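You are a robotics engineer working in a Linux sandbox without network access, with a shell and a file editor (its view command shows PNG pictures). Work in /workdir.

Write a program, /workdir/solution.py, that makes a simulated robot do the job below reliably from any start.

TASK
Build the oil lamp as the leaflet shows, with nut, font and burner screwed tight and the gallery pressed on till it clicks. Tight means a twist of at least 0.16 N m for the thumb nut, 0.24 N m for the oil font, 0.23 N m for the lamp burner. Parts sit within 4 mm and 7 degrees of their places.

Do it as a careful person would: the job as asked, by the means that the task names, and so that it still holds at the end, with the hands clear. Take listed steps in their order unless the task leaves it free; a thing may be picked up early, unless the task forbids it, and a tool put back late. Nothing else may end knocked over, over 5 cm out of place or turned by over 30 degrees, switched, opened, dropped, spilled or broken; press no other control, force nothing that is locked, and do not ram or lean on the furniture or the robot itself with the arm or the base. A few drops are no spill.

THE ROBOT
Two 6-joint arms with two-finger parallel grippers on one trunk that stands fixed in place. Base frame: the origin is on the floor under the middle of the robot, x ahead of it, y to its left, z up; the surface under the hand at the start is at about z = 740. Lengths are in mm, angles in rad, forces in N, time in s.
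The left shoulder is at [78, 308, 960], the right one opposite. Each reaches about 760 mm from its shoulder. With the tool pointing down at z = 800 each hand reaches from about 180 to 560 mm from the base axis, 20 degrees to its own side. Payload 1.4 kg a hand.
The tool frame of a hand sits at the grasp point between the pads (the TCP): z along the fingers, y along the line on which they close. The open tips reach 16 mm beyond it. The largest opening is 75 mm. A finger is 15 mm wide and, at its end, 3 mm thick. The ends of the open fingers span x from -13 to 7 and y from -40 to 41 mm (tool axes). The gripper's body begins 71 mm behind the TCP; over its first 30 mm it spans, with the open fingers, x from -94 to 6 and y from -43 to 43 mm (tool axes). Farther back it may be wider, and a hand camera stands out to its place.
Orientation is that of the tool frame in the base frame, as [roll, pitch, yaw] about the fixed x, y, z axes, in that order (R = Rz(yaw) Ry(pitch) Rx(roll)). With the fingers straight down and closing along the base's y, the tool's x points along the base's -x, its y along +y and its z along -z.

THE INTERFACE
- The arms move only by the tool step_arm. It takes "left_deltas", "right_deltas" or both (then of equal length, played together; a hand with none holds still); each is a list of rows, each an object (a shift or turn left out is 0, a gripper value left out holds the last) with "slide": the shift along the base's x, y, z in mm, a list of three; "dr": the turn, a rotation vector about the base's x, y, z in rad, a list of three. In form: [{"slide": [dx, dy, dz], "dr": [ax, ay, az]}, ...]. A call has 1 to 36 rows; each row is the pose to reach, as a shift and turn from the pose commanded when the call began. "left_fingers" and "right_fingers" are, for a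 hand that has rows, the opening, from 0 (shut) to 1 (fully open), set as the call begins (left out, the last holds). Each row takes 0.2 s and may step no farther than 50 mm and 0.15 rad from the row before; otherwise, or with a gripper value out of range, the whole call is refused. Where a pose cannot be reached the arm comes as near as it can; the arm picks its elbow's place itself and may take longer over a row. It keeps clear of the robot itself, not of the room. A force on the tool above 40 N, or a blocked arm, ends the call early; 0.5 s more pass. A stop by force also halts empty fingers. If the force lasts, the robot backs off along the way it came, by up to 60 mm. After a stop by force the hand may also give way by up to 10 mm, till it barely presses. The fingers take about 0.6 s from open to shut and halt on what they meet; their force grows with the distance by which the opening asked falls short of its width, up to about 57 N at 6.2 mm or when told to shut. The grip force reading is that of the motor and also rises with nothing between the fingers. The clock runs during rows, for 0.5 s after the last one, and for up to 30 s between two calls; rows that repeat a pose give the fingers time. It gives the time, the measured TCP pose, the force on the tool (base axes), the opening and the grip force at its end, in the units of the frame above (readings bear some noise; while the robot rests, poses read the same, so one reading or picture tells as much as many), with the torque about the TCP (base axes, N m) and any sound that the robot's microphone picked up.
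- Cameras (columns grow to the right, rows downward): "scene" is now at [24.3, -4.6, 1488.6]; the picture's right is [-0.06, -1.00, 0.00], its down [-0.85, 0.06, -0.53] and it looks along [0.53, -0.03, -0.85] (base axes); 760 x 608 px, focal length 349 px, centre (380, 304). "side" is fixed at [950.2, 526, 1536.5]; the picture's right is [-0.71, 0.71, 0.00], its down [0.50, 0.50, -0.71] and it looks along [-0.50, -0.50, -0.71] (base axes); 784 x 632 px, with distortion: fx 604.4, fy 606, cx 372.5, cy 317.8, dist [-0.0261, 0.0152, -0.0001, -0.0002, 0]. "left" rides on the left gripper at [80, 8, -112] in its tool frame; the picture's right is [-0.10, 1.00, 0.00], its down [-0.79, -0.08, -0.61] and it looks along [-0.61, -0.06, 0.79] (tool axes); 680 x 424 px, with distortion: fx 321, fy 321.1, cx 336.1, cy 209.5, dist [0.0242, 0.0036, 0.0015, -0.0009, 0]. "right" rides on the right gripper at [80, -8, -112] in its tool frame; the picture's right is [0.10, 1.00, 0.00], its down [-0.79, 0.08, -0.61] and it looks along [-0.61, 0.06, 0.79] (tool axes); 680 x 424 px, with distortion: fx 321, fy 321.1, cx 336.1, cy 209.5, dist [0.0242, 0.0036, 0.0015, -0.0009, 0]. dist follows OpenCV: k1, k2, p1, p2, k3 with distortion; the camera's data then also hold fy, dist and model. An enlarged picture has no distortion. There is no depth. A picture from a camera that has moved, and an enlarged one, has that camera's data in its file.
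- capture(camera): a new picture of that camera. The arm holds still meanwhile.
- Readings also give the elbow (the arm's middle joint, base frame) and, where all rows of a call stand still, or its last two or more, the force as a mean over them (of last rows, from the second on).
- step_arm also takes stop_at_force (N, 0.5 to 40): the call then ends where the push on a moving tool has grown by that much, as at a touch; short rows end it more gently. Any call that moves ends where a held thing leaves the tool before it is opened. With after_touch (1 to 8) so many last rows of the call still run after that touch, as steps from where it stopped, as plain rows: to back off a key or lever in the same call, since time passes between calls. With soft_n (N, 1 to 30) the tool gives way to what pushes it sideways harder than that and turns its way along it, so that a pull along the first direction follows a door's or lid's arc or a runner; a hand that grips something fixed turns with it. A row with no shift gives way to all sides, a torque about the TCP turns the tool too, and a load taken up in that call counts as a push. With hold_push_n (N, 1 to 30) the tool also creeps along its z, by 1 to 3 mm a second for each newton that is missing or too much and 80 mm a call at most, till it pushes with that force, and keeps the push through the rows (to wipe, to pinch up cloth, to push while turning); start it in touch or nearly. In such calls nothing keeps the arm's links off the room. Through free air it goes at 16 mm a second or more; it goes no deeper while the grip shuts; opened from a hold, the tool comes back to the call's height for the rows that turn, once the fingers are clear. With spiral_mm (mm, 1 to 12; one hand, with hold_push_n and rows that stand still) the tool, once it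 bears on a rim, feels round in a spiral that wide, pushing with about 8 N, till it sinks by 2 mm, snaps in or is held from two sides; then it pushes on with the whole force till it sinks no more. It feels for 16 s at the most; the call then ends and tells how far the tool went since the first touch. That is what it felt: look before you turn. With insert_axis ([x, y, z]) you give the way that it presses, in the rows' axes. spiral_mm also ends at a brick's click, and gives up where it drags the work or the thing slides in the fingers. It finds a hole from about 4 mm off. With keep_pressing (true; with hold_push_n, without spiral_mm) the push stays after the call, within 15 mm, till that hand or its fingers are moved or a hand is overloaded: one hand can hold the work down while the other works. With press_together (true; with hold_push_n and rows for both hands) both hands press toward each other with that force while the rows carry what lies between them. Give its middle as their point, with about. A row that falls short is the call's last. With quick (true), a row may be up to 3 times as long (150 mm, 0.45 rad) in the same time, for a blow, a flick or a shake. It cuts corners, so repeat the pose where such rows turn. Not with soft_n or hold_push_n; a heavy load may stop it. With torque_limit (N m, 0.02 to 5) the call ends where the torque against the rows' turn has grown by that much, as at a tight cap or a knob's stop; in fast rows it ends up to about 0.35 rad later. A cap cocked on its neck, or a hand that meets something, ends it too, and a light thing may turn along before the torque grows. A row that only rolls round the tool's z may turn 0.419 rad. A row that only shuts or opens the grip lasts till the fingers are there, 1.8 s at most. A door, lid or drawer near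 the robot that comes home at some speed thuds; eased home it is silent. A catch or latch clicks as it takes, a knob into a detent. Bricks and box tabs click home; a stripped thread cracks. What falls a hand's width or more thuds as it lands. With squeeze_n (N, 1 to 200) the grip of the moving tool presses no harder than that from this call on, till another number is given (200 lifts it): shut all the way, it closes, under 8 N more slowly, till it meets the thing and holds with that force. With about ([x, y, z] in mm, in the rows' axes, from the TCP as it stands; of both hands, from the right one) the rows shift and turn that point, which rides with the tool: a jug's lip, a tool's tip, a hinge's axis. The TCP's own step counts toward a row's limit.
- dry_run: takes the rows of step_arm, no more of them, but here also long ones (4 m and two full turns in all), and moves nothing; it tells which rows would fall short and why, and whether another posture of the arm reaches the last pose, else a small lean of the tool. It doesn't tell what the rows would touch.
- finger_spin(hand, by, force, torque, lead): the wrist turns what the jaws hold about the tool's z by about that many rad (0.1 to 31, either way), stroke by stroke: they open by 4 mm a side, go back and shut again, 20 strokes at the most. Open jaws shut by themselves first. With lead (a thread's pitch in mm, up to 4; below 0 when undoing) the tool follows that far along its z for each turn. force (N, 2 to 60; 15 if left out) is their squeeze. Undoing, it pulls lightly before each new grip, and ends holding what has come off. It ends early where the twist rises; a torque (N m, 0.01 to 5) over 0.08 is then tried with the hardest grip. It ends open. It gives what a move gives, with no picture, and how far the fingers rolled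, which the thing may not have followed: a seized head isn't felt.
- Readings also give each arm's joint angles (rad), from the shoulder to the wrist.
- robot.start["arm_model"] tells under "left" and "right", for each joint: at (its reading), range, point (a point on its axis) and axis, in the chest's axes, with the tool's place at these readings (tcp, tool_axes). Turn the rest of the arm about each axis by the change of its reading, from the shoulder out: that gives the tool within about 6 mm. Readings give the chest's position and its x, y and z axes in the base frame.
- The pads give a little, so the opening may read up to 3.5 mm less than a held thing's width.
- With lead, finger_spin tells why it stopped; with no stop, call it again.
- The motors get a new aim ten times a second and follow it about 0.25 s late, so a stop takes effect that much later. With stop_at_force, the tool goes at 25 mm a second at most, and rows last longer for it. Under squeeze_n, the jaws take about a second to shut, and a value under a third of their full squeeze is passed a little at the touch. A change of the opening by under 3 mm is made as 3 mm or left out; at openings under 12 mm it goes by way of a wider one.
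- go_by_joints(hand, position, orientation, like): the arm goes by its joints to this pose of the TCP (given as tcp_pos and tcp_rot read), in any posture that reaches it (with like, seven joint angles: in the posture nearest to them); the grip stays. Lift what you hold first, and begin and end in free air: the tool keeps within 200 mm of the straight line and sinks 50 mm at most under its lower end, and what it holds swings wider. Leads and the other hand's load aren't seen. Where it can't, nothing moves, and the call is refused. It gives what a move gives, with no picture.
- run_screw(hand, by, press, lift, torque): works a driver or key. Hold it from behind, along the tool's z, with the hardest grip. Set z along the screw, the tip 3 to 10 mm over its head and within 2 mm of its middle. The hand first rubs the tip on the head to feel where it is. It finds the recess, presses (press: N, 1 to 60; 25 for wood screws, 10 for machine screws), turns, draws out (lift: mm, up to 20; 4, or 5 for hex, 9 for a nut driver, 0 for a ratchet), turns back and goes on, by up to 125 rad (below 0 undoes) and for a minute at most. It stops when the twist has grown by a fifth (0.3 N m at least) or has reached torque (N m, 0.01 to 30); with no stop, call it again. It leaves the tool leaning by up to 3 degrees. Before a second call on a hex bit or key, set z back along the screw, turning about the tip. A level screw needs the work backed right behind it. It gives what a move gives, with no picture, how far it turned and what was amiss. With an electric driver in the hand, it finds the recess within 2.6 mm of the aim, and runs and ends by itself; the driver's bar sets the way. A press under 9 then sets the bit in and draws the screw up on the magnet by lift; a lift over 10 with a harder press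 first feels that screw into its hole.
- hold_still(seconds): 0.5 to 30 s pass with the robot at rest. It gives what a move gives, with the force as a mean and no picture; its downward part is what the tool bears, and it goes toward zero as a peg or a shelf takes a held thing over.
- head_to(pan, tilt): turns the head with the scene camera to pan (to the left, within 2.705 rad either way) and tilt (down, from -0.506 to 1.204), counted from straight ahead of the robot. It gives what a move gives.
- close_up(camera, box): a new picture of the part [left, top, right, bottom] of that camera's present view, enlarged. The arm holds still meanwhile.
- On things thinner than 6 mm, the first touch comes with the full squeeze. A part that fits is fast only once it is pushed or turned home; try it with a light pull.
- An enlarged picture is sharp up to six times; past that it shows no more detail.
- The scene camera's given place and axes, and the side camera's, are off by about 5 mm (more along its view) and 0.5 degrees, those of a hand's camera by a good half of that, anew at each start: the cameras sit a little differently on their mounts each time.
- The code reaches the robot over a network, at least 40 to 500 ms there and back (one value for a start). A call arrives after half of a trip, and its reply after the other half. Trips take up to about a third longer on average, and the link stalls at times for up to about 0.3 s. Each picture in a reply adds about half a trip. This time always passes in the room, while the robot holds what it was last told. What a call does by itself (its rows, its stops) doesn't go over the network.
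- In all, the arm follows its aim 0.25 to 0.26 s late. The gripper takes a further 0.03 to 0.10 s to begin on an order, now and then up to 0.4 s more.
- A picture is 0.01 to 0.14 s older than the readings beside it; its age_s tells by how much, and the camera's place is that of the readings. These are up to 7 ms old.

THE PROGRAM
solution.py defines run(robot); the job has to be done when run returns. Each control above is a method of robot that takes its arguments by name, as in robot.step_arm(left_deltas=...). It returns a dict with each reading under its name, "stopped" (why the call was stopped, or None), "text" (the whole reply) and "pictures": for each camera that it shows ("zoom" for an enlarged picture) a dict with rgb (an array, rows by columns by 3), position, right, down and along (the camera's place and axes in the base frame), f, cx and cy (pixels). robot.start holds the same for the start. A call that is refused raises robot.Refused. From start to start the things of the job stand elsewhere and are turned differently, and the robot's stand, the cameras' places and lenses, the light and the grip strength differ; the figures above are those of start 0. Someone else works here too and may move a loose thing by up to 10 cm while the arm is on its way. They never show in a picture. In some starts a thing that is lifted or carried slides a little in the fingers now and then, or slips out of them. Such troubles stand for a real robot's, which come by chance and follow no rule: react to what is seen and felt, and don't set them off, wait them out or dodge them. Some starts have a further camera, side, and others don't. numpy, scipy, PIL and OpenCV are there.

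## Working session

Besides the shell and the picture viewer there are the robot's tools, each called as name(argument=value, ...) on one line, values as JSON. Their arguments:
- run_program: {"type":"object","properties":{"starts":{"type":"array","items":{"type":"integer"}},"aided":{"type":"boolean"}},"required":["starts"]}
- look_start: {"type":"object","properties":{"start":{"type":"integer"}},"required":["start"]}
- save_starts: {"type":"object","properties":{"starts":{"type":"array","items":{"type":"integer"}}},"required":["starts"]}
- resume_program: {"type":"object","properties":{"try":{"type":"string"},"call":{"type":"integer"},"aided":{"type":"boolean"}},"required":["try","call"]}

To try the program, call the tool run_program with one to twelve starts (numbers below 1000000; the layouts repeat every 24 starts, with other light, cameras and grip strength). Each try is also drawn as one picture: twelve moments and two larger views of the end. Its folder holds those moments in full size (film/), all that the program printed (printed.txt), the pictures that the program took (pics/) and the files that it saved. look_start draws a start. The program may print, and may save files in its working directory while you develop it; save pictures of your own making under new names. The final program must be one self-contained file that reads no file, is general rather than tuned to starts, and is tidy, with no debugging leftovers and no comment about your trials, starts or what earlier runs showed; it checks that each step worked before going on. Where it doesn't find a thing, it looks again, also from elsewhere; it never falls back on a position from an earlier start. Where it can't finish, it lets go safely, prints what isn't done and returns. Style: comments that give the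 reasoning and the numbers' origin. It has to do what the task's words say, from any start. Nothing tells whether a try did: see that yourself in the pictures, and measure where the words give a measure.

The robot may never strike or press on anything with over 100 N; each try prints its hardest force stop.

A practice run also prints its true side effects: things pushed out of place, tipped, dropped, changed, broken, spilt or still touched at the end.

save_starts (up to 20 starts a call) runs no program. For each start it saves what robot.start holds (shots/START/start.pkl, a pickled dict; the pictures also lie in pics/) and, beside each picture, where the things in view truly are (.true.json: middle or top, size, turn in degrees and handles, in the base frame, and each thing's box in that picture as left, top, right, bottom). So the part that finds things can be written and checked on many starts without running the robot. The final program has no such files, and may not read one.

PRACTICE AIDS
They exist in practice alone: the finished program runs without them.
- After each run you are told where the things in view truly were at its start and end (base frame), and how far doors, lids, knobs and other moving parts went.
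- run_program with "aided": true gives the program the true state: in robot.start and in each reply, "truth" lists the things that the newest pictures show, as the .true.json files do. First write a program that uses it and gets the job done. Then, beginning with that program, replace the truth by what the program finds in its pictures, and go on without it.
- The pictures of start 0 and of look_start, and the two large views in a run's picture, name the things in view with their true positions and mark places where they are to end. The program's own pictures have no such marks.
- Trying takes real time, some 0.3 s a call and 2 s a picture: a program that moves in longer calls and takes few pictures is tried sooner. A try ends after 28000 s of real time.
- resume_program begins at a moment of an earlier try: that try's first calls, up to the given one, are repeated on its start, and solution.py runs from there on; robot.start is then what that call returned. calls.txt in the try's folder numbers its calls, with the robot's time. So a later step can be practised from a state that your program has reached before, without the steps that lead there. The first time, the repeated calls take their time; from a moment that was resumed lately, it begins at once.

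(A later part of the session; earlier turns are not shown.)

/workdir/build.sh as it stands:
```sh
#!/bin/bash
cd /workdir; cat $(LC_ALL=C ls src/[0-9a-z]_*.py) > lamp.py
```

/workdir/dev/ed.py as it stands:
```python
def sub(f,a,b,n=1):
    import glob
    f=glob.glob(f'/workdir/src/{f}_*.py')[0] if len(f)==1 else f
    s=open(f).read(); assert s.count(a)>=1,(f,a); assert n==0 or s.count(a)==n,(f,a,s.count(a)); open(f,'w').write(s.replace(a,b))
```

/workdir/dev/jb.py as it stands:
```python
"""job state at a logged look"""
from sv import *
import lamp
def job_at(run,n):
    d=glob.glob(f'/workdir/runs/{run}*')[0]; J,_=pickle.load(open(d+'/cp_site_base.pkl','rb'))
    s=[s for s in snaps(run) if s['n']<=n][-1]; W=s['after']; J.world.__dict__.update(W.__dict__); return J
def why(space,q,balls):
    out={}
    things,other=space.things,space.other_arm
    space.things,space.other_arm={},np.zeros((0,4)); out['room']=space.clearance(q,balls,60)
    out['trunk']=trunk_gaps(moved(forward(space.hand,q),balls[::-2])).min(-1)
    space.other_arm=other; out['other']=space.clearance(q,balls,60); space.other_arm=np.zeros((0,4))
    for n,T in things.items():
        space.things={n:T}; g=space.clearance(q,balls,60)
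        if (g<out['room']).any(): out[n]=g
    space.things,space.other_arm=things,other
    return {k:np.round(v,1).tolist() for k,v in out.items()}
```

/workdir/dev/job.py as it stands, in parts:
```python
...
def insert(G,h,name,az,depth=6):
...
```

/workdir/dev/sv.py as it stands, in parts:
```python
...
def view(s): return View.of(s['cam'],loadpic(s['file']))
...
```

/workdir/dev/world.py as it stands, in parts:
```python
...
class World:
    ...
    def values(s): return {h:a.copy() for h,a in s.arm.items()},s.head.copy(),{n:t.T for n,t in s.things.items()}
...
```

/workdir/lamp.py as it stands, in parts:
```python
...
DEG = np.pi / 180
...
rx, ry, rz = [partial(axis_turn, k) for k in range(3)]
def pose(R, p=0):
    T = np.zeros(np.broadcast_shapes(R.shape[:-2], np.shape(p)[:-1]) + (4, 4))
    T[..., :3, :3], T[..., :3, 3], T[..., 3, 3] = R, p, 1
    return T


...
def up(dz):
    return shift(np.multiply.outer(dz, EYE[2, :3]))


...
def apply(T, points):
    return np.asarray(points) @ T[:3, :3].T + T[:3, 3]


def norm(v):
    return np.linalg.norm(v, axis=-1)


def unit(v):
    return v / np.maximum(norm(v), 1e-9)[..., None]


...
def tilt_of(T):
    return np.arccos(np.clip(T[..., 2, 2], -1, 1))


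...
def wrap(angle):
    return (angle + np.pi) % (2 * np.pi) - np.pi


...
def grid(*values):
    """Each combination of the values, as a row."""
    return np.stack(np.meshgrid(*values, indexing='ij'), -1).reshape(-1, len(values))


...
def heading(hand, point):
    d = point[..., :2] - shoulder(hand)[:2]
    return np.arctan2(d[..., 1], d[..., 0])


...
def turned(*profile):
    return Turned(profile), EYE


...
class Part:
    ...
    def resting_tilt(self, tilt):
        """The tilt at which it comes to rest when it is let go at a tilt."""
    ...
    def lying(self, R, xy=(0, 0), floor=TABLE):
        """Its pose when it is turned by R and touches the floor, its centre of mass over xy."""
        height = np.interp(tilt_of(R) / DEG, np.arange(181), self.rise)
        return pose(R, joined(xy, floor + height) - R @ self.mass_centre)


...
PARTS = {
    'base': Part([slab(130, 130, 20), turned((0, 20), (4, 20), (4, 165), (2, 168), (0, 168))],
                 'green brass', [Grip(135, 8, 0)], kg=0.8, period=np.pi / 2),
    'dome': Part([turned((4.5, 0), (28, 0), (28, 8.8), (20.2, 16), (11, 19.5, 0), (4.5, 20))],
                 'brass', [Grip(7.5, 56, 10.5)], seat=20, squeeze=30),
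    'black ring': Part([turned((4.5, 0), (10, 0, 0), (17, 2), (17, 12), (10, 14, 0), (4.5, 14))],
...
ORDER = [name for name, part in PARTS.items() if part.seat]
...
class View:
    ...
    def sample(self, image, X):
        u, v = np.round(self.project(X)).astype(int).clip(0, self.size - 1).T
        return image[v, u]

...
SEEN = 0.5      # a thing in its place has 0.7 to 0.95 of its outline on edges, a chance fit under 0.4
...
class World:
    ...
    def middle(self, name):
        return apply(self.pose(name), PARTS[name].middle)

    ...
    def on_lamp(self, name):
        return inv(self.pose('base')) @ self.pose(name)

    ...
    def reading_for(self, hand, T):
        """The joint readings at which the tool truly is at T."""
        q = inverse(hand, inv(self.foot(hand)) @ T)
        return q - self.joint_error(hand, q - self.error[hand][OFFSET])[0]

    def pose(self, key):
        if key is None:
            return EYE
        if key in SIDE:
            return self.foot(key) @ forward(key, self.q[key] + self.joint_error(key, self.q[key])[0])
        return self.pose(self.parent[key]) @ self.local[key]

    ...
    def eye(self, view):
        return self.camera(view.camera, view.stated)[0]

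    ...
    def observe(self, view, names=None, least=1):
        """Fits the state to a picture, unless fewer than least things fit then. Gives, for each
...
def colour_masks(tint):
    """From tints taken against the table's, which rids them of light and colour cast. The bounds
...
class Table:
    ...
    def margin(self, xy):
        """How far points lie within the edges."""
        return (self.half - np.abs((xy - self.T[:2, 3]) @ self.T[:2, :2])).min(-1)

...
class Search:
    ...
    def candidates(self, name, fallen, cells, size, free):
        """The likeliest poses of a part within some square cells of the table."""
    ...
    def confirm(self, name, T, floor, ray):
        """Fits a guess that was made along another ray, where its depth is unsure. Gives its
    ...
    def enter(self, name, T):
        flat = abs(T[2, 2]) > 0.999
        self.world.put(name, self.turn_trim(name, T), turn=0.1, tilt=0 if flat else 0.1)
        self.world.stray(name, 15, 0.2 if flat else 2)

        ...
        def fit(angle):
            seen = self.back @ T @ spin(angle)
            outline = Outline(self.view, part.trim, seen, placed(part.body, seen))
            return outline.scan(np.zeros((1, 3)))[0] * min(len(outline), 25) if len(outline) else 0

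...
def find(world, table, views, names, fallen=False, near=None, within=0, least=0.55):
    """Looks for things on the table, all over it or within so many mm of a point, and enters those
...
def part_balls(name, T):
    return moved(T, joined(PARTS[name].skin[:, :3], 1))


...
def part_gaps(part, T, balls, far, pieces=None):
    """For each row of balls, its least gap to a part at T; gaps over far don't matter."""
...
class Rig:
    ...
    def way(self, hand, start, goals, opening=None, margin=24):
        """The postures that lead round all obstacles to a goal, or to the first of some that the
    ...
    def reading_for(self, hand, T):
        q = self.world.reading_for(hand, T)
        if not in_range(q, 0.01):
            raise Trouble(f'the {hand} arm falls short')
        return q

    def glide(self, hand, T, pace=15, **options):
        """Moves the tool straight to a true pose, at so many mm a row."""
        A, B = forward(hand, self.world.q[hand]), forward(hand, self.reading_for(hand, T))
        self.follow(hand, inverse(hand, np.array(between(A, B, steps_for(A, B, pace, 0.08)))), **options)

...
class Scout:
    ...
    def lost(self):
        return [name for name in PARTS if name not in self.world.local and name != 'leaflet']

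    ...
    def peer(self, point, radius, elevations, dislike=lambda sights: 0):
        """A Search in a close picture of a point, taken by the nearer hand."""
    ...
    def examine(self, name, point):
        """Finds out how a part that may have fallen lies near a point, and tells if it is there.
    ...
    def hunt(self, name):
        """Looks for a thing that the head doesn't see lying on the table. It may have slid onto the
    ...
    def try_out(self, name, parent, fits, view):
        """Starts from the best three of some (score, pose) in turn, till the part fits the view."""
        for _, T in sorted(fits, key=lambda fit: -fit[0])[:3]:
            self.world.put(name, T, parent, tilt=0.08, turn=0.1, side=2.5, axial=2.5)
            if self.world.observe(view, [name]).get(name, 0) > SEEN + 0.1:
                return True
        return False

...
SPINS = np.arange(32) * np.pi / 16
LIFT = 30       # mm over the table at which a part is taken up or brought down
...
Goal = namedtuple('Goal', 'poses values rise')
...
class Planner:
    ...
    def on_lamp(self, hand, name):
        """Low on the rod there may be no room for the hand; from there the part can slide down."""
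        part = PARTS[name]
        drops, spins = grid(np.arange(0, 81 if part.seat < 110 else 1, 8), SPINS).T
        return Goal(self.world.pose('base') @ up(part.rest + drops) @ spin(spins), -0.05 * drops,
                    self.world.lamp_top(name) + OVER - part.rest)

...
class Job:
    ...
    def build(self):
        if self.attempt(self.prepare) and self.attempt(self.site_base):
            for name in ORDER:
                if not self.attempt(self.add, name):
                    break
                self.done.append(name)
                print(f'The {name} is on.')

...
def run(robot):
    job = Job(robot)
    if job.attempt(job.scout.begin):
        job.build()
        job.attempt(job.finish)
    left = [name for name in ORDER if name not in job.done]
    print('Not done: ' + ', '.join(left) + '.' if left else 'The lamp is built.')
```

View /workdir/pics/a.png

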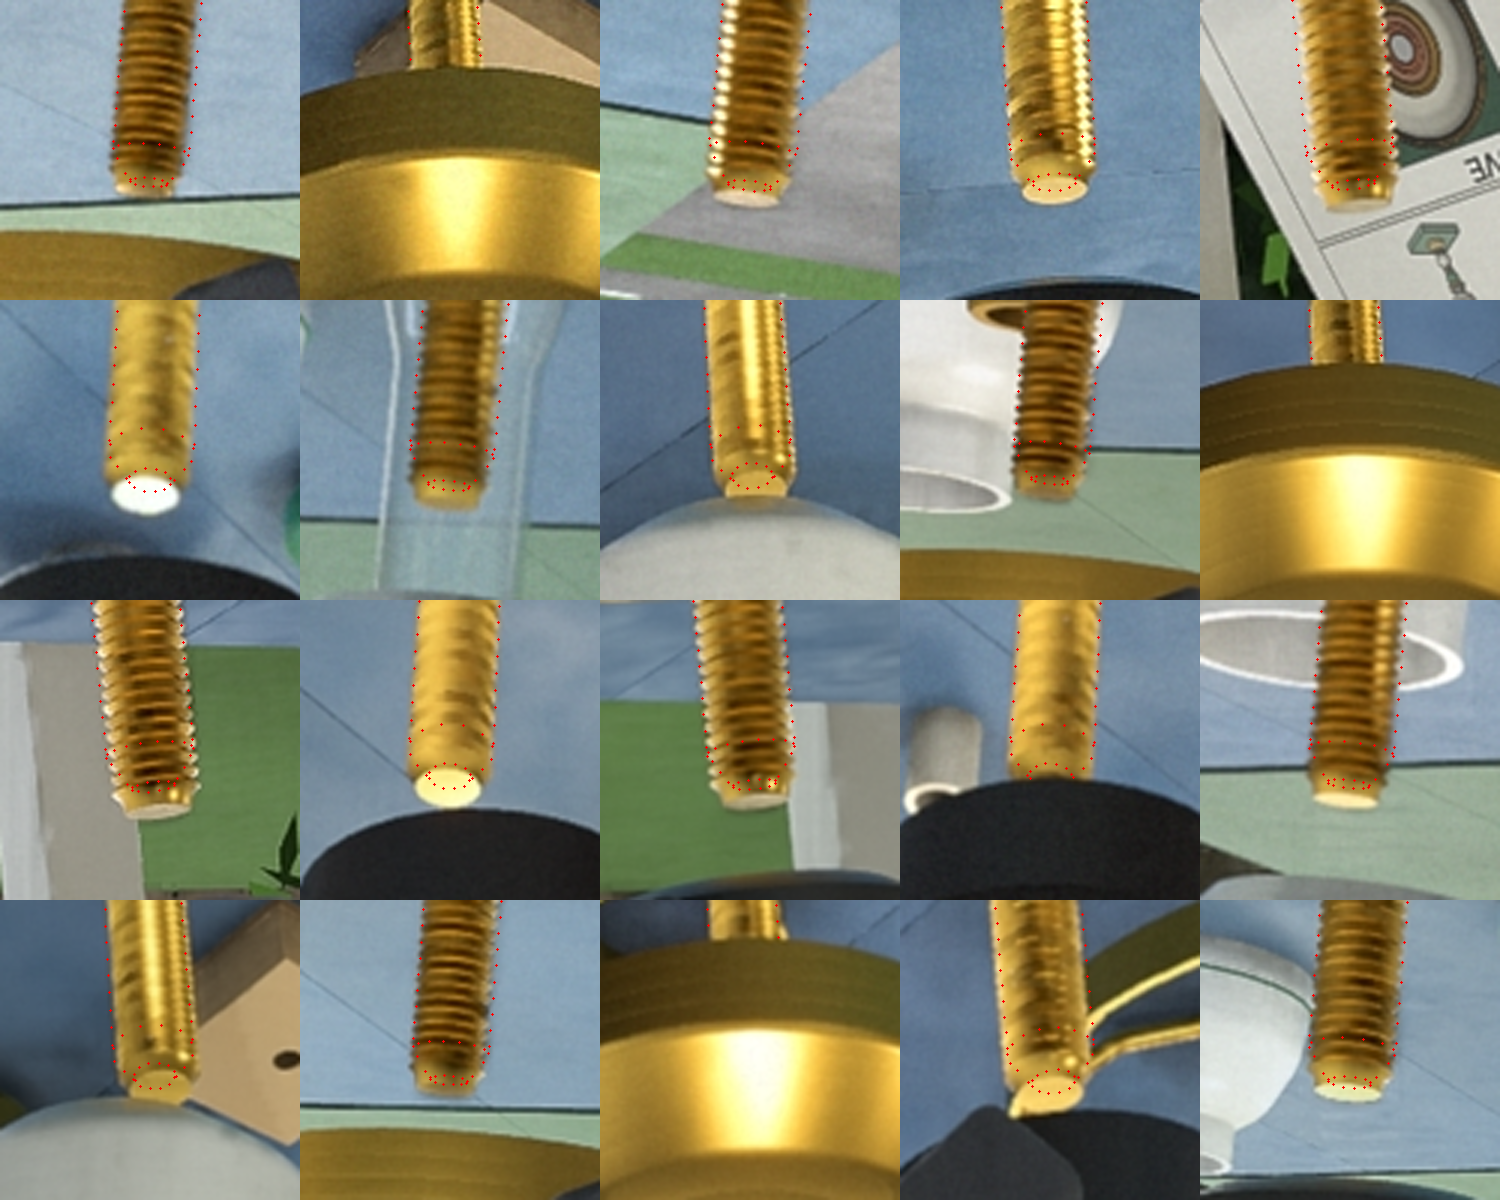

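```bash
cd /workdir && grep -n -B14 -A3 -i "stopped: .*force\|stopped.*40" runs/030_start1008/log.txt | cut -c1-330 | head -60; echo; grep -n -B26 "chimney does not sit" runs/030_start1017/log.txt | cut -c1-300 | grep -v " mv "
```

```text
1668-1047  1585   mv l 4 add/put_on/back_off/glide/follow/send/call F [ 5.3 -2.9 -2.5] Mz -0.1 w 56.5 0.0
1669-1048  1585 LOOK#1048 right add/put_on/inspect shade:0.94 font:0.82 chimn:0.61 wick:0.89 nut:0.88 brass:0.84 base:0.82 stem:0.85 | max move (2.4, 'stem')
1670-1049  1585 LOOK#1049 left add/put_on/inspect/close_look/look leafl:0.94 holde:0.87 block:0.74 burne:0.74 sprea:0.68 base:0.97 dome:0.85 black:0.87 stem:0.92 | max move (2.3, 'black ring')
1671-1049  1585 SITS stem [ 0.1  0.5 -0.8] [-0.   0.1] err [ 2.  -2.8  1.2] tilt 0.1/0 base err [ 1.7 -2.3  0. ] tilt 0.0/0
1672-1049  1585 ==== DONE stem cpu 336
1673-1050  1585 LOOK#1050 scene add/check/look leafl:0.94 shade:0.87 holde:0.77 block:0.87 crown:0.96 burne:0.42 cup:0.90 galle:0.94 bead:0.74 wick:0.97 sprea:0.66 brass:0.83 base:0.84 dome:0.82 | max move (0.1, 'spreader')
1674-1050  1585 PICK brass ring left tilt 26 merit 10.0 rise 45 [289.9 294.  740.1] err [0.9 0.  0.1] tilt 0.0/0
1675-1051  1590   mv r 11 add/fetch/take/pick/park/travel/sweep/follow/send/call F [-2.6 -0.8 -4.3] Mz 0.08 w 75.0 0.1
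1676-1052  1592   mv l 8 add/fetch/take/pick/travel/sweep/follow/send/call F [ 2.8 -2.4 -0.2] Mz 0.1 w 44.5 0.0
1677-1053  1592 LOOK#1053 left add/fetch/take/pick/check/look leafl:0.90 shade:0.68 font:0.75 block:0.88 crown:0.67 cup:0.37 galle:0.67 chimn:0.64 bead:0.68 wick:0.78 sprea:0.28 nut:0.72 brass:0.95 base:0.85 | max move (0.8, 'brass ring')
1678-1054  1592 LOOK#1054 scene add/fetch/take/pick/check/close_look/look leafl:0.97 holde:0.87 block:0.98 sprea:0.87 | max move (0.8, 'spreader')
1679-1054  1592   settled 0 [ 0.  -2.2  0.5] bias [-0.6  0.3 -2.6 -6.5 -0.4  2.5]
1680-1055  1595   mv l 3 add/fetch/take/pick/glide/follow/send/call F [-0.5  0.9  1.3] Mz 0.0 w 44.5 0.1
1681-1056  1595 LOOK#1056 left add/fetch/take/pick/check/close_look/look font:0.75 chimn:0.51 nut:0.76 brass:0.98 | max move (0.8, 'brass ring')
1682:1057  1597   mv l 1 add/fetch/take/pick/grasp/settle/glide/follow/send/call F [-0.5 -0.1  1.3] Mz -0.06 w 44.4 0.1 stops so far: 1, the hardest at 40 N stopped in row 1 (left hand): the force on the tool passed its limit at 40 N (the readings are from after the stop); the commanded pose is now the measured one
1683:1058  1598 !!!! Trouble: the left arm stopped: stopped in row 1 (left hand): the force on the tool passed its limit at 40 N (the readings are from after the stop); the commanded pose is now the measured one. @ add/fetch/take/pick/grasp/settle/glide/follow/send
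1684-1059  1599   mv l 2 free_hands/release/follow/send/call F [-0.6  0.  -0.1] Mz 0.0 w 44.5 0.0 stops so far: 1, the hardest at 40 N
1685-1060  1600   mv l 3 free_hands/release/fingers/follow/send/call F [ 0.1  1.1 -0.5] Mz -0.01 w 61.5 0.1 stops so far: 1, the hardest at 40 N
1686-1061  1602   mv l 4 free_hands/back_off/glide/follow/send/call F [-1.5 -1.1 -1.8] Mz -0.05 w 61.5 0.1 stops so far: 1, the hardest at 40 N

2103-1651  2024   settled 5 [-0.5 -0.  -1.7] bias [ 0.  -1.3  1.2 -6.2 -3.8 -3.2]
2105-1653  2025 LOOK#1653 right add/put_on/line_up/look_twice/look holde:0.80 burne:0.37 wick:0.58 galle:0.43 sprea:0.76 chimn:0.74 | max move (0.6, 'chimney') | chimney [  0.5   1.  260.4] [-0.  -0.8]
2106-1654  2025 LOOK#1654 left add/put_on/line_up/look_twice/look leafl:0.88 crown:0.39 holde:0.83 wick:0.55 galle:0.36 sprea:0.57 chimn:0.87 | max move (1.2, 'chimney') | chimney [  1.8   1.6 260.9] [-0.2 -0.8]
2113-1660  2031   settled 6 [0.1 0.4 0.8] bias [ -1.2  -7.1   4.  -13.1  -5.1  -3.6]
2115-1662  2032 LOOK#1662 right add/put_on/look_twice/look shade:0.97 holde:0.81 burne:0.41 wick:0.56 galle:0.26 sprea:0.86 chimn:0.68 | max move (1.3, 'chimney') | chimney [  0.4   1.1 250.3] [ 0.4 -0.2]
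2116-1663  2032 LOOK#1663 left add/put_on/look_twice/look leafl:0.88 block:0.93 crown:0.41 holde:0.84 wick:0.58 galle:0.56 sprea:0.80 chimn:0.72 | max move (1.2, 'chimney') | chimney [  0.3   1.6 251.2] [ 0.  -0.2]
2122-1669  2039 LOOK#1669 right add/put_on/inspect holde:0.79 burne:0.38 wick:0.64 galle:0.53 sprea:0.57 chimn:0.60 | max move (4.4, 'chimney')
2123-1670  2039 LOOK#1670 left add/put_on/inspect/close_look/look leafl:0.89 block:1.00 holde:0.73 burne:0.16 wick:0.29 galle:0.56 sprea:0.59 chimn:0.56 | max move (0.5, 'chimney')
2124-1670  2039 SITS chimney [ 0.4 -0.1  4.3] [0.1 0.1] err [-5.3  3.5  6.4] tilt 0.2/0 base err [-4.5  2.   0. ] tilt 0.0/0
2125:1670  2039 !!!! Trouble: the chimney does not sit right. @ add
```

```bash
cd /workdir && cat src/6_space.py
```

```text
# ---------------------------------------------------------------------------- room to move

def finger_balls():
    """Balls (x, y, z, radius) that fill a finger whose pad lies at y = 0."""
    balls = []
    for z in (14.2, 9, 4, -2, -9, -17, -26, -36, -47, -58):
        r = np.interp(z, *FINGER_SECTIONS[:, :2].T) / 2
        back = np.interp(z, [-50, -30, -18, 0, 16], [-90, -45, -30, -15, -5])       # with its slide
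        balls += [(x, r, z, r) for x in np.linspace(back + r, 7 - r, int((7 - back) / max(5, 1.7 * r)) + 1)]
    return np.array(balls)


FINGER_BALLS = finger_balls()
# The palm, the wrist's motor and the bar that carries the camera.
BODY_BALLS = np.vstack([grid(np.linspace(-81, -7, 6), np.linspace(-30, 30, 5), [-84], [15]),
                        grid([-44], [0], [-115, -140, -166], [34]),
                        [(x, 0, -105 - 0.17 * x, 11) for x in range(0, 80, 15)]])
# Balls along the arm, as shares of the way from one of its bends to the next.
ARM_BEND = np.array([0] * 4 + [1] + [2] * 5 + [3] * 2 + [4])
ARM_SHARE = np.array([0, 0.25, 0.5, 0.75, 0, 0, 0.2, 0.4, 0.6, 0.8, 0, 0.5, 0.75])[:, None]
SWING = np.array([550, 450, 400, 260, 200, 130])        # about the mm that the hand sweeps per rad
PARKED = np.array([0, -0.3, 1.6, 0.7, 0, 0])            # high up, and out of the head's sight


def moved(T, balls):
    return joined(balls[..., :3] @ np.swapaxes(T[..., :3, :3], -1, -2) + T[..., None, :3, 3], balls[..., 3])


def hand_balls(world, hand, width):
    finger = FINGER_BALLS + [0, width / 2, 0, 0]
    camera = joined(world.mount[hand][:3, 3] + [7, 0, -10], 21)
    return np.vstack([finger, finger * [1, -1, 1, 1], BODY_BALLS, camera])


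def part_balls(name, T):
    return moved(T, joined(PARTS[name].skin[:, :3], 1))


def arm_balls(joints, axes):
    corners = bends(joints, axes)
    return joined(corners[..., ARM_BEND, :] * (1 - ARM_SHARE) + corners[..., ARM_BEND + 1, :] * ARM_SHARE, 50)


def trunk_gaps(balls):
    """To the robot's shelf, its arms' pedestals and its mast. It stays 29 mm away from them by
    itself, and would cut short a move that comes nearer; 6 mm more allow for the arm's errors."""
    x, y, z, r = np.moveaxis(np.abs(balls), -1, 0)
    shelf = np.sqrt((x - 150).clip(0) ** 2 + (y - 430).clip(0) ** 2 + (z - 830).clip(0) ** 2)
    pedestal = np.hypot((np.hypot(x - 60, y - 300) - 55).clip(0), (z - 1010).clip(0))
    return np.minimum(np.minimum(shelf, pedestal), np.hypot(x, y) - 40) - r - 35


def part_gaps(part, T, balls, far, pieces=None):
    """For each row of balls, its least gap to a part at T; gaps over far don't matter."""
    pieces, gaps = pieces or part.pieces, np.full(balls.shape[:-1], float(far))
    x, y, z = apply(T, part.middle)
    span = part.reach + far + balls[..., 3]
    near = (np.abs(balls[..., 0] - x) < span) & (np.abs(balls[..., 1] - y) < span) & (balls[..., 2] - z < span)
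    if near.any():
        X = balls[near]
        gaps[near] = np.min([shape.gap(apply(inv(T @ P), X[:, :3])) for shape, P in pieces], 0) - X[:, 3]
    return gaps.min(-1)


class Space:
    """What one arm has to keep clear of, but for the things or the arm named in skip."""

    def __init__(self, world, table, hand, skip=()):
        self.world, self.table, self.hand = world, table, hand
        self.foot, self.error = world.foot(hand), world.joint_error(hand, world.q[hand])[0]
        self.things = {name: world.pose(name) for name in world.local
                       if name not in skip and world.parent[name] != hand}
        self.other_arm = np.zeros((0, 4))
        if OTHER[hand] not in skip:
            self.make_way(world.q[OTHER[hand]])

    def make_way(self, reading):
        """Keeps clear of the other arm in a posture."""
        other = OTHER[self.hand]
        tool, *arm = linkage(other, reading + self.world.joint_error(other, reading)[0])
        rough_hand = np.array([(-5, 0, -10, 55), (-45, 0, -70, 70), (-44, 0, -150, 45), (75, 0, -118, 45)])
        load = [joined(apply(self.world.local[name], PARTS[name].middle), PARTS[name].reach)
                for name in self.world.borne_by(other)]
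        balls = np.vstack([moved(tool, np.vstack([rough_hand, *load])), arm_balls(*arm)])
        self.other_arm = np.vstack([self.other_arm, moved(self.world.foot(other), balls)])

    def readings(self, tools):
        return inverse(self.hand, inv(self.foot) @ tools) - self.error

    def clearance(self, readings, balls, far, grazing=False):
        """The least gap to anything in each posture, for the arm and these balls on its tool.
        When grazing, the table counts only if more than the very fingertips touch it."""
        q = readings.reshape(-1, 6)
        tools, *arm = linkage(self.hand, q + self.error)
        balls_now = np.concatenate([moved(self.foot @ tools, balls), moved(self.foot, arm_balls(*arm))], 1)
        z, r = balls_now[..., 2] - TABLE, balls_now[..., 3]
        gaps = np.where((z - 1.3 * r).min(1) > -2.5, far, -1) if grazing else (z - r).min(1)
        # A railing with tall posts runs 45 mm beyond the table's right edge. On the left there
        # is only another table, of which nothing is known.
        across = (balls_now[..., :2] - self.table.T[:2, 3]) @ self.table.T[:2, 1]
        gaps = np.minimum(gaps, (self.table.half[1] + np.minimum(25 + across, 80 - across) - r).min(1))
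        low, high = balls_now.min(1)[:, :3] - 50, balls_now.max(1)[:, :3] + 50
        for name, T in self.things.items():
            middle = apply(T, PARTS[name].middle)
            near = norm(middle - middle.clip(low, high)) < PARTS[name].reach + far
            if near.any():
                gaps[near] = np.minimum(gaps[near], part_gaps(PARTS[name], T, balls_now[near], far))
        if len(self.other_arm):
            few = balls_now[:, ::-3]
            apart = cdist(few[..., :3].reshape(-1, 3), self.other_arm[:, :3]) - self.other_arm[:, 3]
            gaps = np.minimum(gaps, (apart.min(1).reshape(len(q), -1) - few[..., 3]).min(1))
        gaps[trunk_gaps(moved(forward(self.hand, q), balls[::-2])).min(1) < 0] = -1
        return gaps.clip(None, far).reshape(readings.shape[:-1])

    def room(self, tools, balls, far=6):
        """The least gap along each of some short moves: tools holds their steps as its first
        axis. Moves that can't be reached get -1."""
        readings = self.readings(tools)
        gaps = np.where(in_range(readings).all(0), far, -1.0)
        for step in readings:
            still_free = gaps > 0
            if still_free.any():
                gaps[still_free] = np.minimum(gaps[still_free], self.clearance(step[still_free], balls, far, True))
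        return gaps

    def merit(self, tools, balls, heights):
        """Of coming down on each of the tool poses through some heights: for a wide gap, a
        straight wrist and an elbow that has reach to spare."""
        paths = np.array([up(height) @ tools for height in heights])
        gaps, q = self.room(paths, balls), self.readings(paths)
        strain = 2 * norm(q[0, ..., 4:]) + 10 * (CRANK + 0.6 - q[..., 2].min(0)).clip(0)
        return np.where(gaps > 0.5, gaps - strain, -np.inf)

    def route(self, start, goal, balls, margin):
        """Postures that lead to the goal in straight joint moves, or None. It is the shortest
        way over some poses above and behind both ends, whose legs are checked as they come up."""
        ends = np.array([start, goal])
        rng, nodes = np.random.default_rng(0), [ends]
        for q in ends:
            rise, back, tip = grid([0, 40, 90, 150, 260], [0, 70, 160], [0, 0.4]).T
            tools = shift(np.outer(back, -rz(q[0])[:, 0])) @ up(rise) @ forward(self.hand, q)
            tools[:, :3, :3] = rz(q[0]) @ ry(-tip) @ rz(-q[0]) @ tools[:, :3, :3]
            nodes += [inverse(self.hand, tools[1:]), q + rng.normal(0, 70, (12, 6)) / SWING,
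                      [np.r_[q[0], PARKED[1:]]]]
        nodes = np.vstack(nodes + [PARKED])
        gaps = self.clearance(nodes, balls, margin)
        nodes = np.vstack([ends, nodes[2:][in_range(nodes[2:]) & (gaps[2:] > 0.7 * margin)]])

        def free(a, b):
            q = np.linspace(a, b, int(np.abs((b - a) * SWING).sum() / 16) + 3)
            # An end may lie nearer to something; the full margin is due 200 mm from it.
            due = gaps[:2] - 1.5 + np.abs((q[:, None] - ends) * SWING).sum(2) * margin / 200
            due = due.min(1).clip(None, 0.7 * margin)
            return all((self.clearance(q[k::3], balls, margin) >= due[k::3]).all() for k in range(3))

        cost, checked = cdist(nodes * SWING, nodes * SWING) + 40, set()
        for _ in range(250):
            before = dijkstra(cost, indices=1, return_predecessors=True)[1]
            if before[0] < 0:
                break
            path = [0]
            while path[-1] != 1:
                path.append(before[path[-1]])
            for leg in zip(path, path[1:]):
                if leg not in checked and not free(*nodes[list(leg)]):
                    cost[leg] = cost[leg[::-1]] = np.inf
                    break
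                checked.add(leg)
            else:
                return nodes[path[1:]]
        return None

    def viewpoints(self, point, distances, elevations, margin):
        """Postures from which the hand's camera sees a point above its fingers, each with its
        (azimuth from the point, distance, elevation, roll)."""
        choices = grid(np.arange(-np.pi, np.pi, 0.2), distances, elevations, [0, 0.7, -0.7, 1.4, -1.4])
        azimuth, far, elevation, roll = choices.T
        sight = lean(azimuth + np.pi, np.pi / 2 - elevation)
        R = sight @ rz(roll) @ ry(0.33)         # the fingertips show 0.56 rad off the tool's z
        q = self.readings(pose(R, point - far[:, None] * sight[..., 2] - R @ self.world.mount[self.hand][:3, 3]))
        good = in_range(q, 0.12) & (np.abs(q[:, 0]) < 1.7)
        if good.any():
            good[good] = self.clearance(q[good], hand_balls(self.world, self.hand, 75), margin) >= margin
        return q[good], choices[good]
```

```bash
cd /workdir/dev && python - <<'EOF'
from ed import sub
# rod tip
sub('2',"turned((0, 20), (4, 20), (4, 165), (2, 168), (0, 168))","turned((0, 20), (4, 20), (4, 167.7, 0), (2.8, 169.7), (0, 169.7))")
# glare
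sub('5',"""        return colour_masks(tint - (np.median(self.view.sample(tint, X), 0) if len(X) else 0))
""","""        masks = colour_masks(tint - (np.median(self.view.sample(tint, X), 0) if len(X) else 0))
        # A flat metal face may mirror a light so brightly that its colour is lost.
        glare = self.view.rgb[..., 0] > 245
        return masks | {metal: masks[metal] | glare for metal in ('brass', 'copper')}
""")
# resting tilt with shake
sub('2',"""    def resting_tilt(self, tilt):
        \"\"\"The tilt at which it comes to rest when it is let go at a tilt.\"\"\"
        k = round(tilt / DEG)
        while True:
            lower = min(range(max(0, k - 2), min(181, k + 3)), key=lambda j: self.rise[j])
""","""    def resting_tilt(self, tilt, rocking=2):
        \"\"\"The tilt at which it comes to rest when it is let go at a tilt, if it rocks by so
        many degrees on the way.\"\"\"
        k = round(tilt / DEG)
        while True:
            lower = min(range(max(0, k - rocking), min(180, k + rocking) + 1), key=lambda j: self.rise[j])
""")
# settle gently
sub('7',"""            goal = self.reading_for(hand, T)
            self.glide(hand, T)
""","""            goal = self.reading_for(hand, T)
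            self.glide(hand, T, pace=4)
""")
sub('a',"""        T = self.world.on_lamp(name)
        return T[2, 3] < height + 3 and norm(T[:2, 3]) < 3 and tilt_of(T) < 5.5 * DEG
""","""        # The chimney's height shows poorly, but if it isn't home it stands 14 mm up on the rim.
        T, slack = self.world.on_lamp(name), 8 if PARTS[name].glass else 3
        return T[2, 3] < height + slack and norm(T[:2, 3]) < 3 and tilt_of(T) < 5.5 * DEG
""")
sub('a',"""            self.done = [name for name in self.done if shares.get(name, 1) > 0.2]
""","""            self.done[-3:] = [name for name in self.done[-3:] if shares.get(name, 1) > 0.2]
""")
sub('a',"""and sees with the head that what shows of the lamp is still there.""","""and sees with the head that the uppermost parts are still there.""")
sub('8',"""        if self.try_out(name, 'base', fits, view):
            return True
""","""        # Lower than its seat, it is the outline of a part that is on already.
        if self.try_out(name, 'base', fits, view) and world.local[name][2, 3] > part.seat - 4:
            return True
""")
sub('8',"""        for name in find(world, rig.table, tiles, self.lost(), fallen=True):
            if PARTS[name].seat:
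                self.examine(name, world.middle(name))
        for name in self.lost():
            self.hunt(name)
""","""        self.barren = []
        self.seek(tiles, list(PARTS))
        for name in self.lost():
            self.hunt(name)

    def seek(self, views, names, **where):
        \"\"\"Examines the likeliest places of lost things in some pictures, then the next likeliest.\"\"\"
        for _ in range(3):
            wanted = [name for name in self.lost() if name in names]
            found = find(self.world, self.rig.table, views, wanted, fallen=True, barren=self.barren, **where)
            if all([not PARTS[name].seat or self.examine(name, self.world.middle(name)) for name in found]):
                break
""")
sub('8',"""        self.doubted = set()        # they seem gone, but are kept clear of till the next survey
""","""        self.doubted = set()        # they seem gone, but are kept clear of till the next survey
        self.barren = []            # (name, point) that this survey has examined in vain
""")
sub('8',"""        first = self.peer(point, part.reach + 50, [0.5, 0.7])
        guesses = first.guesses(name, point, 30)[:12]
        if not guesses:
            return False
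        T = guesses[0][1]
        point, ray = apply(T, part.middle), unit(first.eye[:3, 3] - point)
        second = self.peer(point, part.reach + 50, [0.5, 0.75, 1.0, 1.25],
                           lambda sights: np.abs(np.abs(sights @ T[:3, 2]) - 0.8) + 4 * (sights @ ray - 0.6).clip(0))
        fits = [(before, *second.confirm(name, T, floor, ray)) for before, T, floor in guesses]
        _, quality, T = max(fits, key=lambda fit: fit[0] + fit[1])
        if quality > SEEN:
            second.enter(name, T)
            self.world.observe(second.view, [name])
        return quality > SEEN
""","""        first = self.peer(point, part.reach + 50, [0.5, 0.7])
        guesses = first.guesses(name, point, 30)[:12]
        if guesses:
            T, ray = guesses[0][1], unit(first.eye[:3, 3] - point)
            second = self.peer(apply(T, part.middle), part.reach + 50, [0.5, 0.75, 1.0, 1.25], lambda sights:
                               np.abs(np.abs(sights @ T[:3, 2]) - 0.8) + 4 * (sights @ ray - 0.6).clip(0))
            fits = [(before, *second.confirm(name, T, floor, ray)) for before, T, floor in guesses]
            # Both qualities add up to 1.6 or more for a part in plain view. A chance fit to straight
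            # lines can come near that, but it floats in the air.
            totals = [before + quality - 0.35 * (not self.propped(name, T)) for before, quality, T in fits]
            if max(totals) > 1.3:
                second.enter(name, fits[np.argmax(totals)][2])
                self.world.observe(second.view, [name])
                return True
        self.barren.append((name, point))
        return False

    def propped(self, name, T):
        \"\"\"Tells if a part can stay in a pose: at rest on the table, or against another thing.\"\"\"
        world, part = self.world, PARTS[name]
        resting = (abs(T[2, 3] - part.lying(T[:3, :3])[2, 3]) < 4 and self.rig.table.margin(T[:2, 3]) > -10
                   and abs(part.resting_tilt(tilt_of(T)) - tilt_of(T)) < 0.15)
        return resting or any(part_gaps(PARTS[other], world.pose(other), part_balls(name, T), 9) < 5
                              for other in world.local if other != 'leaflet')
""")
sub('8',"""                    if (find(world, rig.table, [view], [name], True, point, 220)
                            and (not part.seat or self.examine(name, world.middle(name)))):
                        return
""","""                    self.seek([view], [name], near=point, within=220)
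                    if name in world.local:
                        return
""")
sub('5',"""def find(world, table, views, names, fallen=False, near=None, within=0, least=0.55):
    \"\"\"Looks for things on the table, all over it or within so many mm of a point, and enters those
    that it finds in the world. Gives their qualities.\"\"\"
""","""def find(world, table, views, names, fallen=False, near=None, within=0, barren=(), least=0.55):
    \"\"\"Looks for things on the table, all over it or within so many mm of a point, but not at a
    barren (name, point). Enters those that it finds in the world, and gives their qualities.\"\"\"
""")
sub('5',"""                     for candidate in search.candidates(name, fallen, share, size, mask)]
""","""                     for candidate in search.candidates(name, fallen, share, size, mask)]
            for point in [point for other, point in barren if other == name]:
                rough = [candidate for candidate in rough if norm(apply(candidate[1], PARTS[name].middle) - point) > 25]
""")
EOF
cat fake.py | head -80; python - <<'EOF'
import sys; sys.path.insert(0,'/workdir')
import subprocess; subprocess.run('/workdir/build.sh')
from lamp import *
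for n in ORDER:
    p=PARTS[n]
    def basins(r):
        out=[]
        for k in range(181):
            t=round(p.resting_tilt(k*DEG,r)/DEG)
            if not out or out[-1][0]!=t: out.append((t,k))
        return out
    print(n,basins(2),basins(5))
EOF
```

```text
"""planning dry runs: perfect sight, perfect arms"""
from h import *
import lamp,types
LAY=pickle.load(open('/workdir/dev/layouts.pkl','rb'))
def shuffled(st,seed):
    T,tT,half=LAY[st]; T=dict(T); rng=np.random.default_rng(seed); pool=np.array([LAY[k][0][n][:2,3] for k in LAY for n in LAY[k][0] if n not in('leaflet','base')])
    tb=Table.__new__(Table); tb.T,tb.half=tT,half; done=['base','leaflet']
    for n in sorted([n for n in T if n not in done],key=lambda n:-PARTS[n].radius):
        while True:
            xy=pool[rng.integers(len(pool))]+rng.normal(0,12,2)
            if tb.margin(xy)>PARTS[n].radius+10 and min(distance(h,xy) for h in SIDE)<692 and all(part_gaps(PARTS[o],T[o],np.array([[[*xy,750,0.]]]),200)[0]>PARTS[n].radius+GAP for o in done): break
        T[n]=pose(rz(rng.uniform(0,6.3)),[*xy,TABLE]); done.append(n)
    return T,tT,half
GAP=25
class Fake(Rig):
    def __init__(s,lay,verbose):
        T,tT,half=lay; s.world=W=World(MOUNT); s.table=Table.__new__(Table); s.table.T,s.table.half=tT,half
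        s.bias={h:np.zeros(6) for h in SIDE}; s.calibrated=set(); s.clicked=False; s.t=0; s.pics=0; s.verbose=verbose; s.turned={}; s.gripw=0; s.notes=[]; s.reply={h+'_grasp_force':30 for h in SIDE}
        s.lens={h:View(h,EYE,np.array([321.,321]),np.array([336.,209]),np.zeros((424,680,3),np.uint8)) for h in SIDE}
        for h in SIDE: W.move_arm(h,PARKED.copy()); W.width[h]=75
        for n in T: W.put(n,T[n])
        W.observe=lambda view,names=None,least=1:{n:0.9 for n in W.local}
    def picture(s,*a): s.pics+=1
    def follow(s,hand,path,push=0.,point=None,opening=None,squeeze_n=None):
        W=s.world
        if opening is not None: W.width[hand]=s.gripw if opening==0 else min(75,opening)
        path=np.array(path); s.t+=0.2*len(path)+1
        if not in_range(path,0.0).all(): s.notes.append('RANGE '+s.step)
        if np.max(push)>15: s.clicked=True
        if np.abs(np.diff(np.vstack([W.q[hand],path]),axis=0)).max()>0.45: s.notes.append('JUMP '+s.step)
        near=[n for n in W.local if W.parent[n]!=hand and (n==s.step or n==s.target)]+(['wick','burner'] if s.step=='gallery' else [])
        g=s.space(hand,near).clearance(path,hand_balls(W,hand,W.width[hand]),5,True).min()
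        if g<-1: s.notes.append(f'HIT {s.step} {g:.1f} {sys._getframe(1).f_code.co_name}/{sys._getframe(2).f_code.co_name}/{sys._getframe(3).f_code.co_name}')
        if sys._getframe(1).f_code.co_name=='turn':
            left=(PARTS[s.step].rest-PARTS[s.step].seat)/1.25*2*np.pi; s.turned[s.step]=s.turned.get(s.step,0)+0.1*len(path)
            s.reply[hand+'_ft_torque']=[0,0,0.08+0.25*max(0,s.turned[s.step]-left)]
        W.move_arm(hand,path[-1])
def make(lay,verbose=False):
    J=Job.__new__(Job); J.rig=R=Fake(lay,verbose); J.world=W=R.world; J.scout=Scout(R); J.planner=Planner(R); R.step=R.target='prep'; R.strokes=0; J.felt=[]; J.done=[]; R.moves=[]
    J.scout.begin=lambda:None; R.lastrest={}
    def survey():
        for h in SIDE: R.park(h)
        for n in J.scout.lost():
            T=R.lastrest[n]; P=PARTS[n]; t=tilt_of(T); r=P.resting_tilt(t); ax=unit(np.cross([0,0,1.],T[:3,2]))
            W.put(n,P.lying(rot(ax*(r-t))@T[:3,:3],apply(T,P.mass_centre)[:2])); R.moves.append(f'{n}:{t/DEG:.0f}>{r/DEG:.0f}')
    J.scout.survey=survey; fg=W.forget
    def forget(n):
        if n in W.local: R.lastrest[n]=W.pose(n)
        fg(n)
    W.forget=forget
    g0=J.grasp
    def grasp(h,n,grip,tool): R.gripw=grip.width-1; g0(h,n,grip,tool)
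    J.grasp=grasp; p0=J.pick
    def pick(n,plan):
        R.target=n; H=despun(plan.hold); tilt=np.arctan2(H[0,2],-H[2,2])/DEG
        R.moves.append(f'{n[:5]}/{plan.hand[0]}{tilt:.0f}'+(f'({plan.merit:.0f})' if plan.merit<6 else '')); p0(n,plan)
    J.pick=pick; a0=J.add
    def add(n): R.step=n; a0(n)
    J.add=add; s0=J.planner.strokes
    def strokes(n):
        r=s0(n); R.moves.append(f'[{r[0][0]}{r[1]/DEG:.0f} {len(r[2])/10}]'); return r
    J.planner.strokes=strokes
    return J
import traceback
def quiet(*a):
    if 'Trouble' in a[0]:
        tb=traceback.extract_tb(sys.exc_info()[2]); m=a[0]+' @'+'/'.join(f'{f.name}:{f.lineno}' for f in tb[1:])
        if m not in SAID: print('   ',m); SAID.append(m)
lamp.print=quiet; SAID=[]
if __name__=='__main__':
    for a in sys.argv[1:]:
        st,*seed=map(int,a.split(':')); J=make(shuffled(st,seed[0]) if seed else LAY[st]); t0=time.process_time(); SAID.clear(); J.build(); left=[n for n in ORDER if n not in J.done]; R=J.rig
        print(a,'LEFT' if left else 'ok',left[:1],f'cpu {time.process_time()-t0:.0f} robot {R.t:.0f}s pics {R.pics} strokes {R.strokes} site',J.planner.lane[1],' '.join(R.moves),sorted(set(R.notes)),flush=True)
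dome [(0, 0), (90, 74), (180, 92)] [(0, 0), (180, 74)]
black ring [(0, 0), (90, 74), (180, 107)] [(0, 0), (90, 74), (180, 107)]
stem [(0, 0), (47, 40), (90, 66), (108, 95), (180, 149)] [(0, 0), (47, 40), (90, 66), (108, 94), (180, 149)]
brass ring [(0, 0), (90, 75), (180, 106)] [(0, 0), (90, 75), (180, 106)]
bead [(0, 0), (90, 73), (180, 108)] [(0, 0), (90, 73), (180, 108)]
cup [(0, 0), (90, 87), (180, 104)] [(0, 0), (90, 88), (180, 104)]
nut [(0, 0), (90, 67), (180, 114)] [(0, 0), (90, 67), (180, 114)]
font [(0, 0), (44, 31), (74, 71), (121, 88), (180, 164)] [(0, 0), (44, 31), (74, 73), (121, 88), (180, 164)]
holder [(0, 0), (180, 102)] [(0, 0), (180, 102)]
burner [(0, 0), (90, 64), (119, 108), (180, 171)] [(0, 0), (90, 64), (119, 108), (180, 171)]
wick [(0, 0), (90, 38), (180, 143)] [(0, 0), (90, 38), (180, 143)]
gallery [(0, 0), (90, 76), (180, 124)] [(0, 0), (90, 76), (180, 124)]
spreader [(0, 0), (80, 9), (180, 135)] [(0, 0), (80, 9), (180, 135)]
chimney [(0, 0), (95, 22), (180, 166)] [(0, 0), (95, 22), (180, 166)]
shade [(0, 0), (118, 60), (180, 146)] [(0, 0), (118, 60), (180, 146)]
crown [(0, 0), (90, 82), (180, 105)] [(0, 0), (90, 82), (180, 105)]
```

```bash
cd /workdir/dev && python - <<'EOF'
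from ed import sub
sub('9',"""        \"\"\"A free spot. Best the part is set down upright; else so that it falls upright, or
        onto its side with its foot away from the arm, from where the next grip gets it up.\"\"\"
""","""        \"\"\"A free spot. Best the part is set down upright; else so that it falls upright, or
        onto its side with its foot away from the arm, from where the next grip gets it up. One
        that can't lie on its side may have to be let go a little over the table, where the hand
        has room to turn it farther.\"\"\"
""")
sub('9',"""        rests = np.array([[part.resting_tilt(abs(wrap(tilt + d))) for d in (0, -0.1, 0.1)] for tilt in tilts])
""","""        rests = np.array([[part.resting_tilt(abs(wrap(tilt + d)), 5) for d in (0, -0.1, 0.1)] for tilt in tilts])
""")
sub('9',"""        k, j, azimuth = grid(range(len(spots)), range(len(tilts)), SPINS[::2]).T
        k, j = k.astype(int), j.astype(int)
        away = -np.sin(tilts[j]) * np.cos(azimuth - heading(hand, spots[k]))
        return Goal(part.lying(rz(azimuth) @ ry(tilts[j]), spots[k]),
                    values[k] - 30 * left[j] - 8 * np.abs(np.abs(tilts) - rests[:, 0])[j] + 3 * away, LIFT)
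""","""        choices = grid(range(len(spots)), range(len(tilts)), range(0, 32, 2), [0, 20, 40]).astype(int)
        righting = (left == 0) & (np.abs(np.sin(tilts)) > 0.7)
        k, j, side, height = choices[(choices[:, 3] == 0) | righting[choices[:, 1]]].T
        away = -np.sin(tilts[j]) * np.cos(SPINS[side] - heading(hand, spots[k]))
        fall = 8 * np.abs(np.abs(tilts) - rests[:, 0])[j] + 50 * (height > 0) + 0.2 * height
        return Goal(up(height) @ part.lying(rz(SPINS[side]) @ ry(tilts[j]), spots[k]),
                    values[k] - 30 * left[j] - fall + 3 * away, LIFT)
""")
EOF
cd .. && ./build.sh; cd dev; head -30 t3.py t6.py t5.py
```

```text
==> t3.py <==
from jb import *
import resource,time
Z=snaps('029_start7'); J=job_at('029_start7',1196); W=J.world; W.forget('gallery')
s=[s for s in Z if s['pic']==1190][0]; v=view(s); name='gallery'
S=Search(W,J.rig.table,v); t=time.process_time()
for q,T,f in S.guesses(name,W.on_axis(W.lamp_top()),75)[:8]: print(round(q,2),f,(inv(W.pose('base'))@T@shift(PARTS[name].middle))[:3,3],tilt_of(T)/DEG)
print(time.process_time()-t,resource.getrusage(0).ru_maxrss/1e3)

==> t6.py <==
from sv import *
import lamp
cases={'030_start49':[334],'030_start51':[144,196,470,788],'030_start52':[266,687],'030_start59':[248,426,741],'030_start1013':[107,441,572],'030_start1017':[234,427,504],'030_start1010':[201,230]}
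D=[]
for run,ns in cases.items():
    Z={s['pic']:s for s in snaps(run) if s['pic'] in ns}
    D+=[(run,Z[n],view(Z[n])) for n in ns]
for r,e in ((40,20),(48,35),(54,40),(60,45)):
    lamp.LINKS[:]=[Turned([(0,-e),(r,-e),(r,L+e),(0,L+e)]) for L in (UPPER_ARM,60)]+[Turned([(0,-20),(40,-20),(40,L+20),(0,L+20)]) for L in (245,WRIST_LINK,75)]
    out=[]
    for run,s,v in D:
        n=min(s['shares'],key=s['shares'].get); o=s['W'].outlines(v,[n],150)
        out.append(f"{s['pic']}:{len(o[n][0])}/{o[n][0].match(1.3)[0]:.2f}" if o else '-')
    print(r,e,*out)

==> t5.py <==
from jb import *
import resource,time,json
for d in sorted(glob.glob('/workdir/runs/030_*/pics/')):
    def V(n,cam):
        j=json.load(open(n[:-4]+'.json')); j['rgb']=cv2.cvtColor(cv2.imread(n),cv2.COLOR_BGR2RGB); return View.of(cam,j)
    fs=[f for f in sorted(glob.glob(d+'???_*.png')) if '/000_' not in f]
    W=World(MOUNT)
    for h in SIDE: W.move_arm(h,PARKED.copy()); W.width[h]=75
    whole=V(fs[0],'scene'); tb=Table(whole)
    find(W,tb,[whole],['leaflet'],least=0.3)
    r=find(W,tb,[V(f,'scene') for f in fs[1:9]],[n for n in PARTS if n!='leaflet'])
    print(d[-16:-6],[n for n in PARTS if n not in W.local],{k:round(float(v),2) for k,v in r.items() if v<0.75},flush=True)
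```

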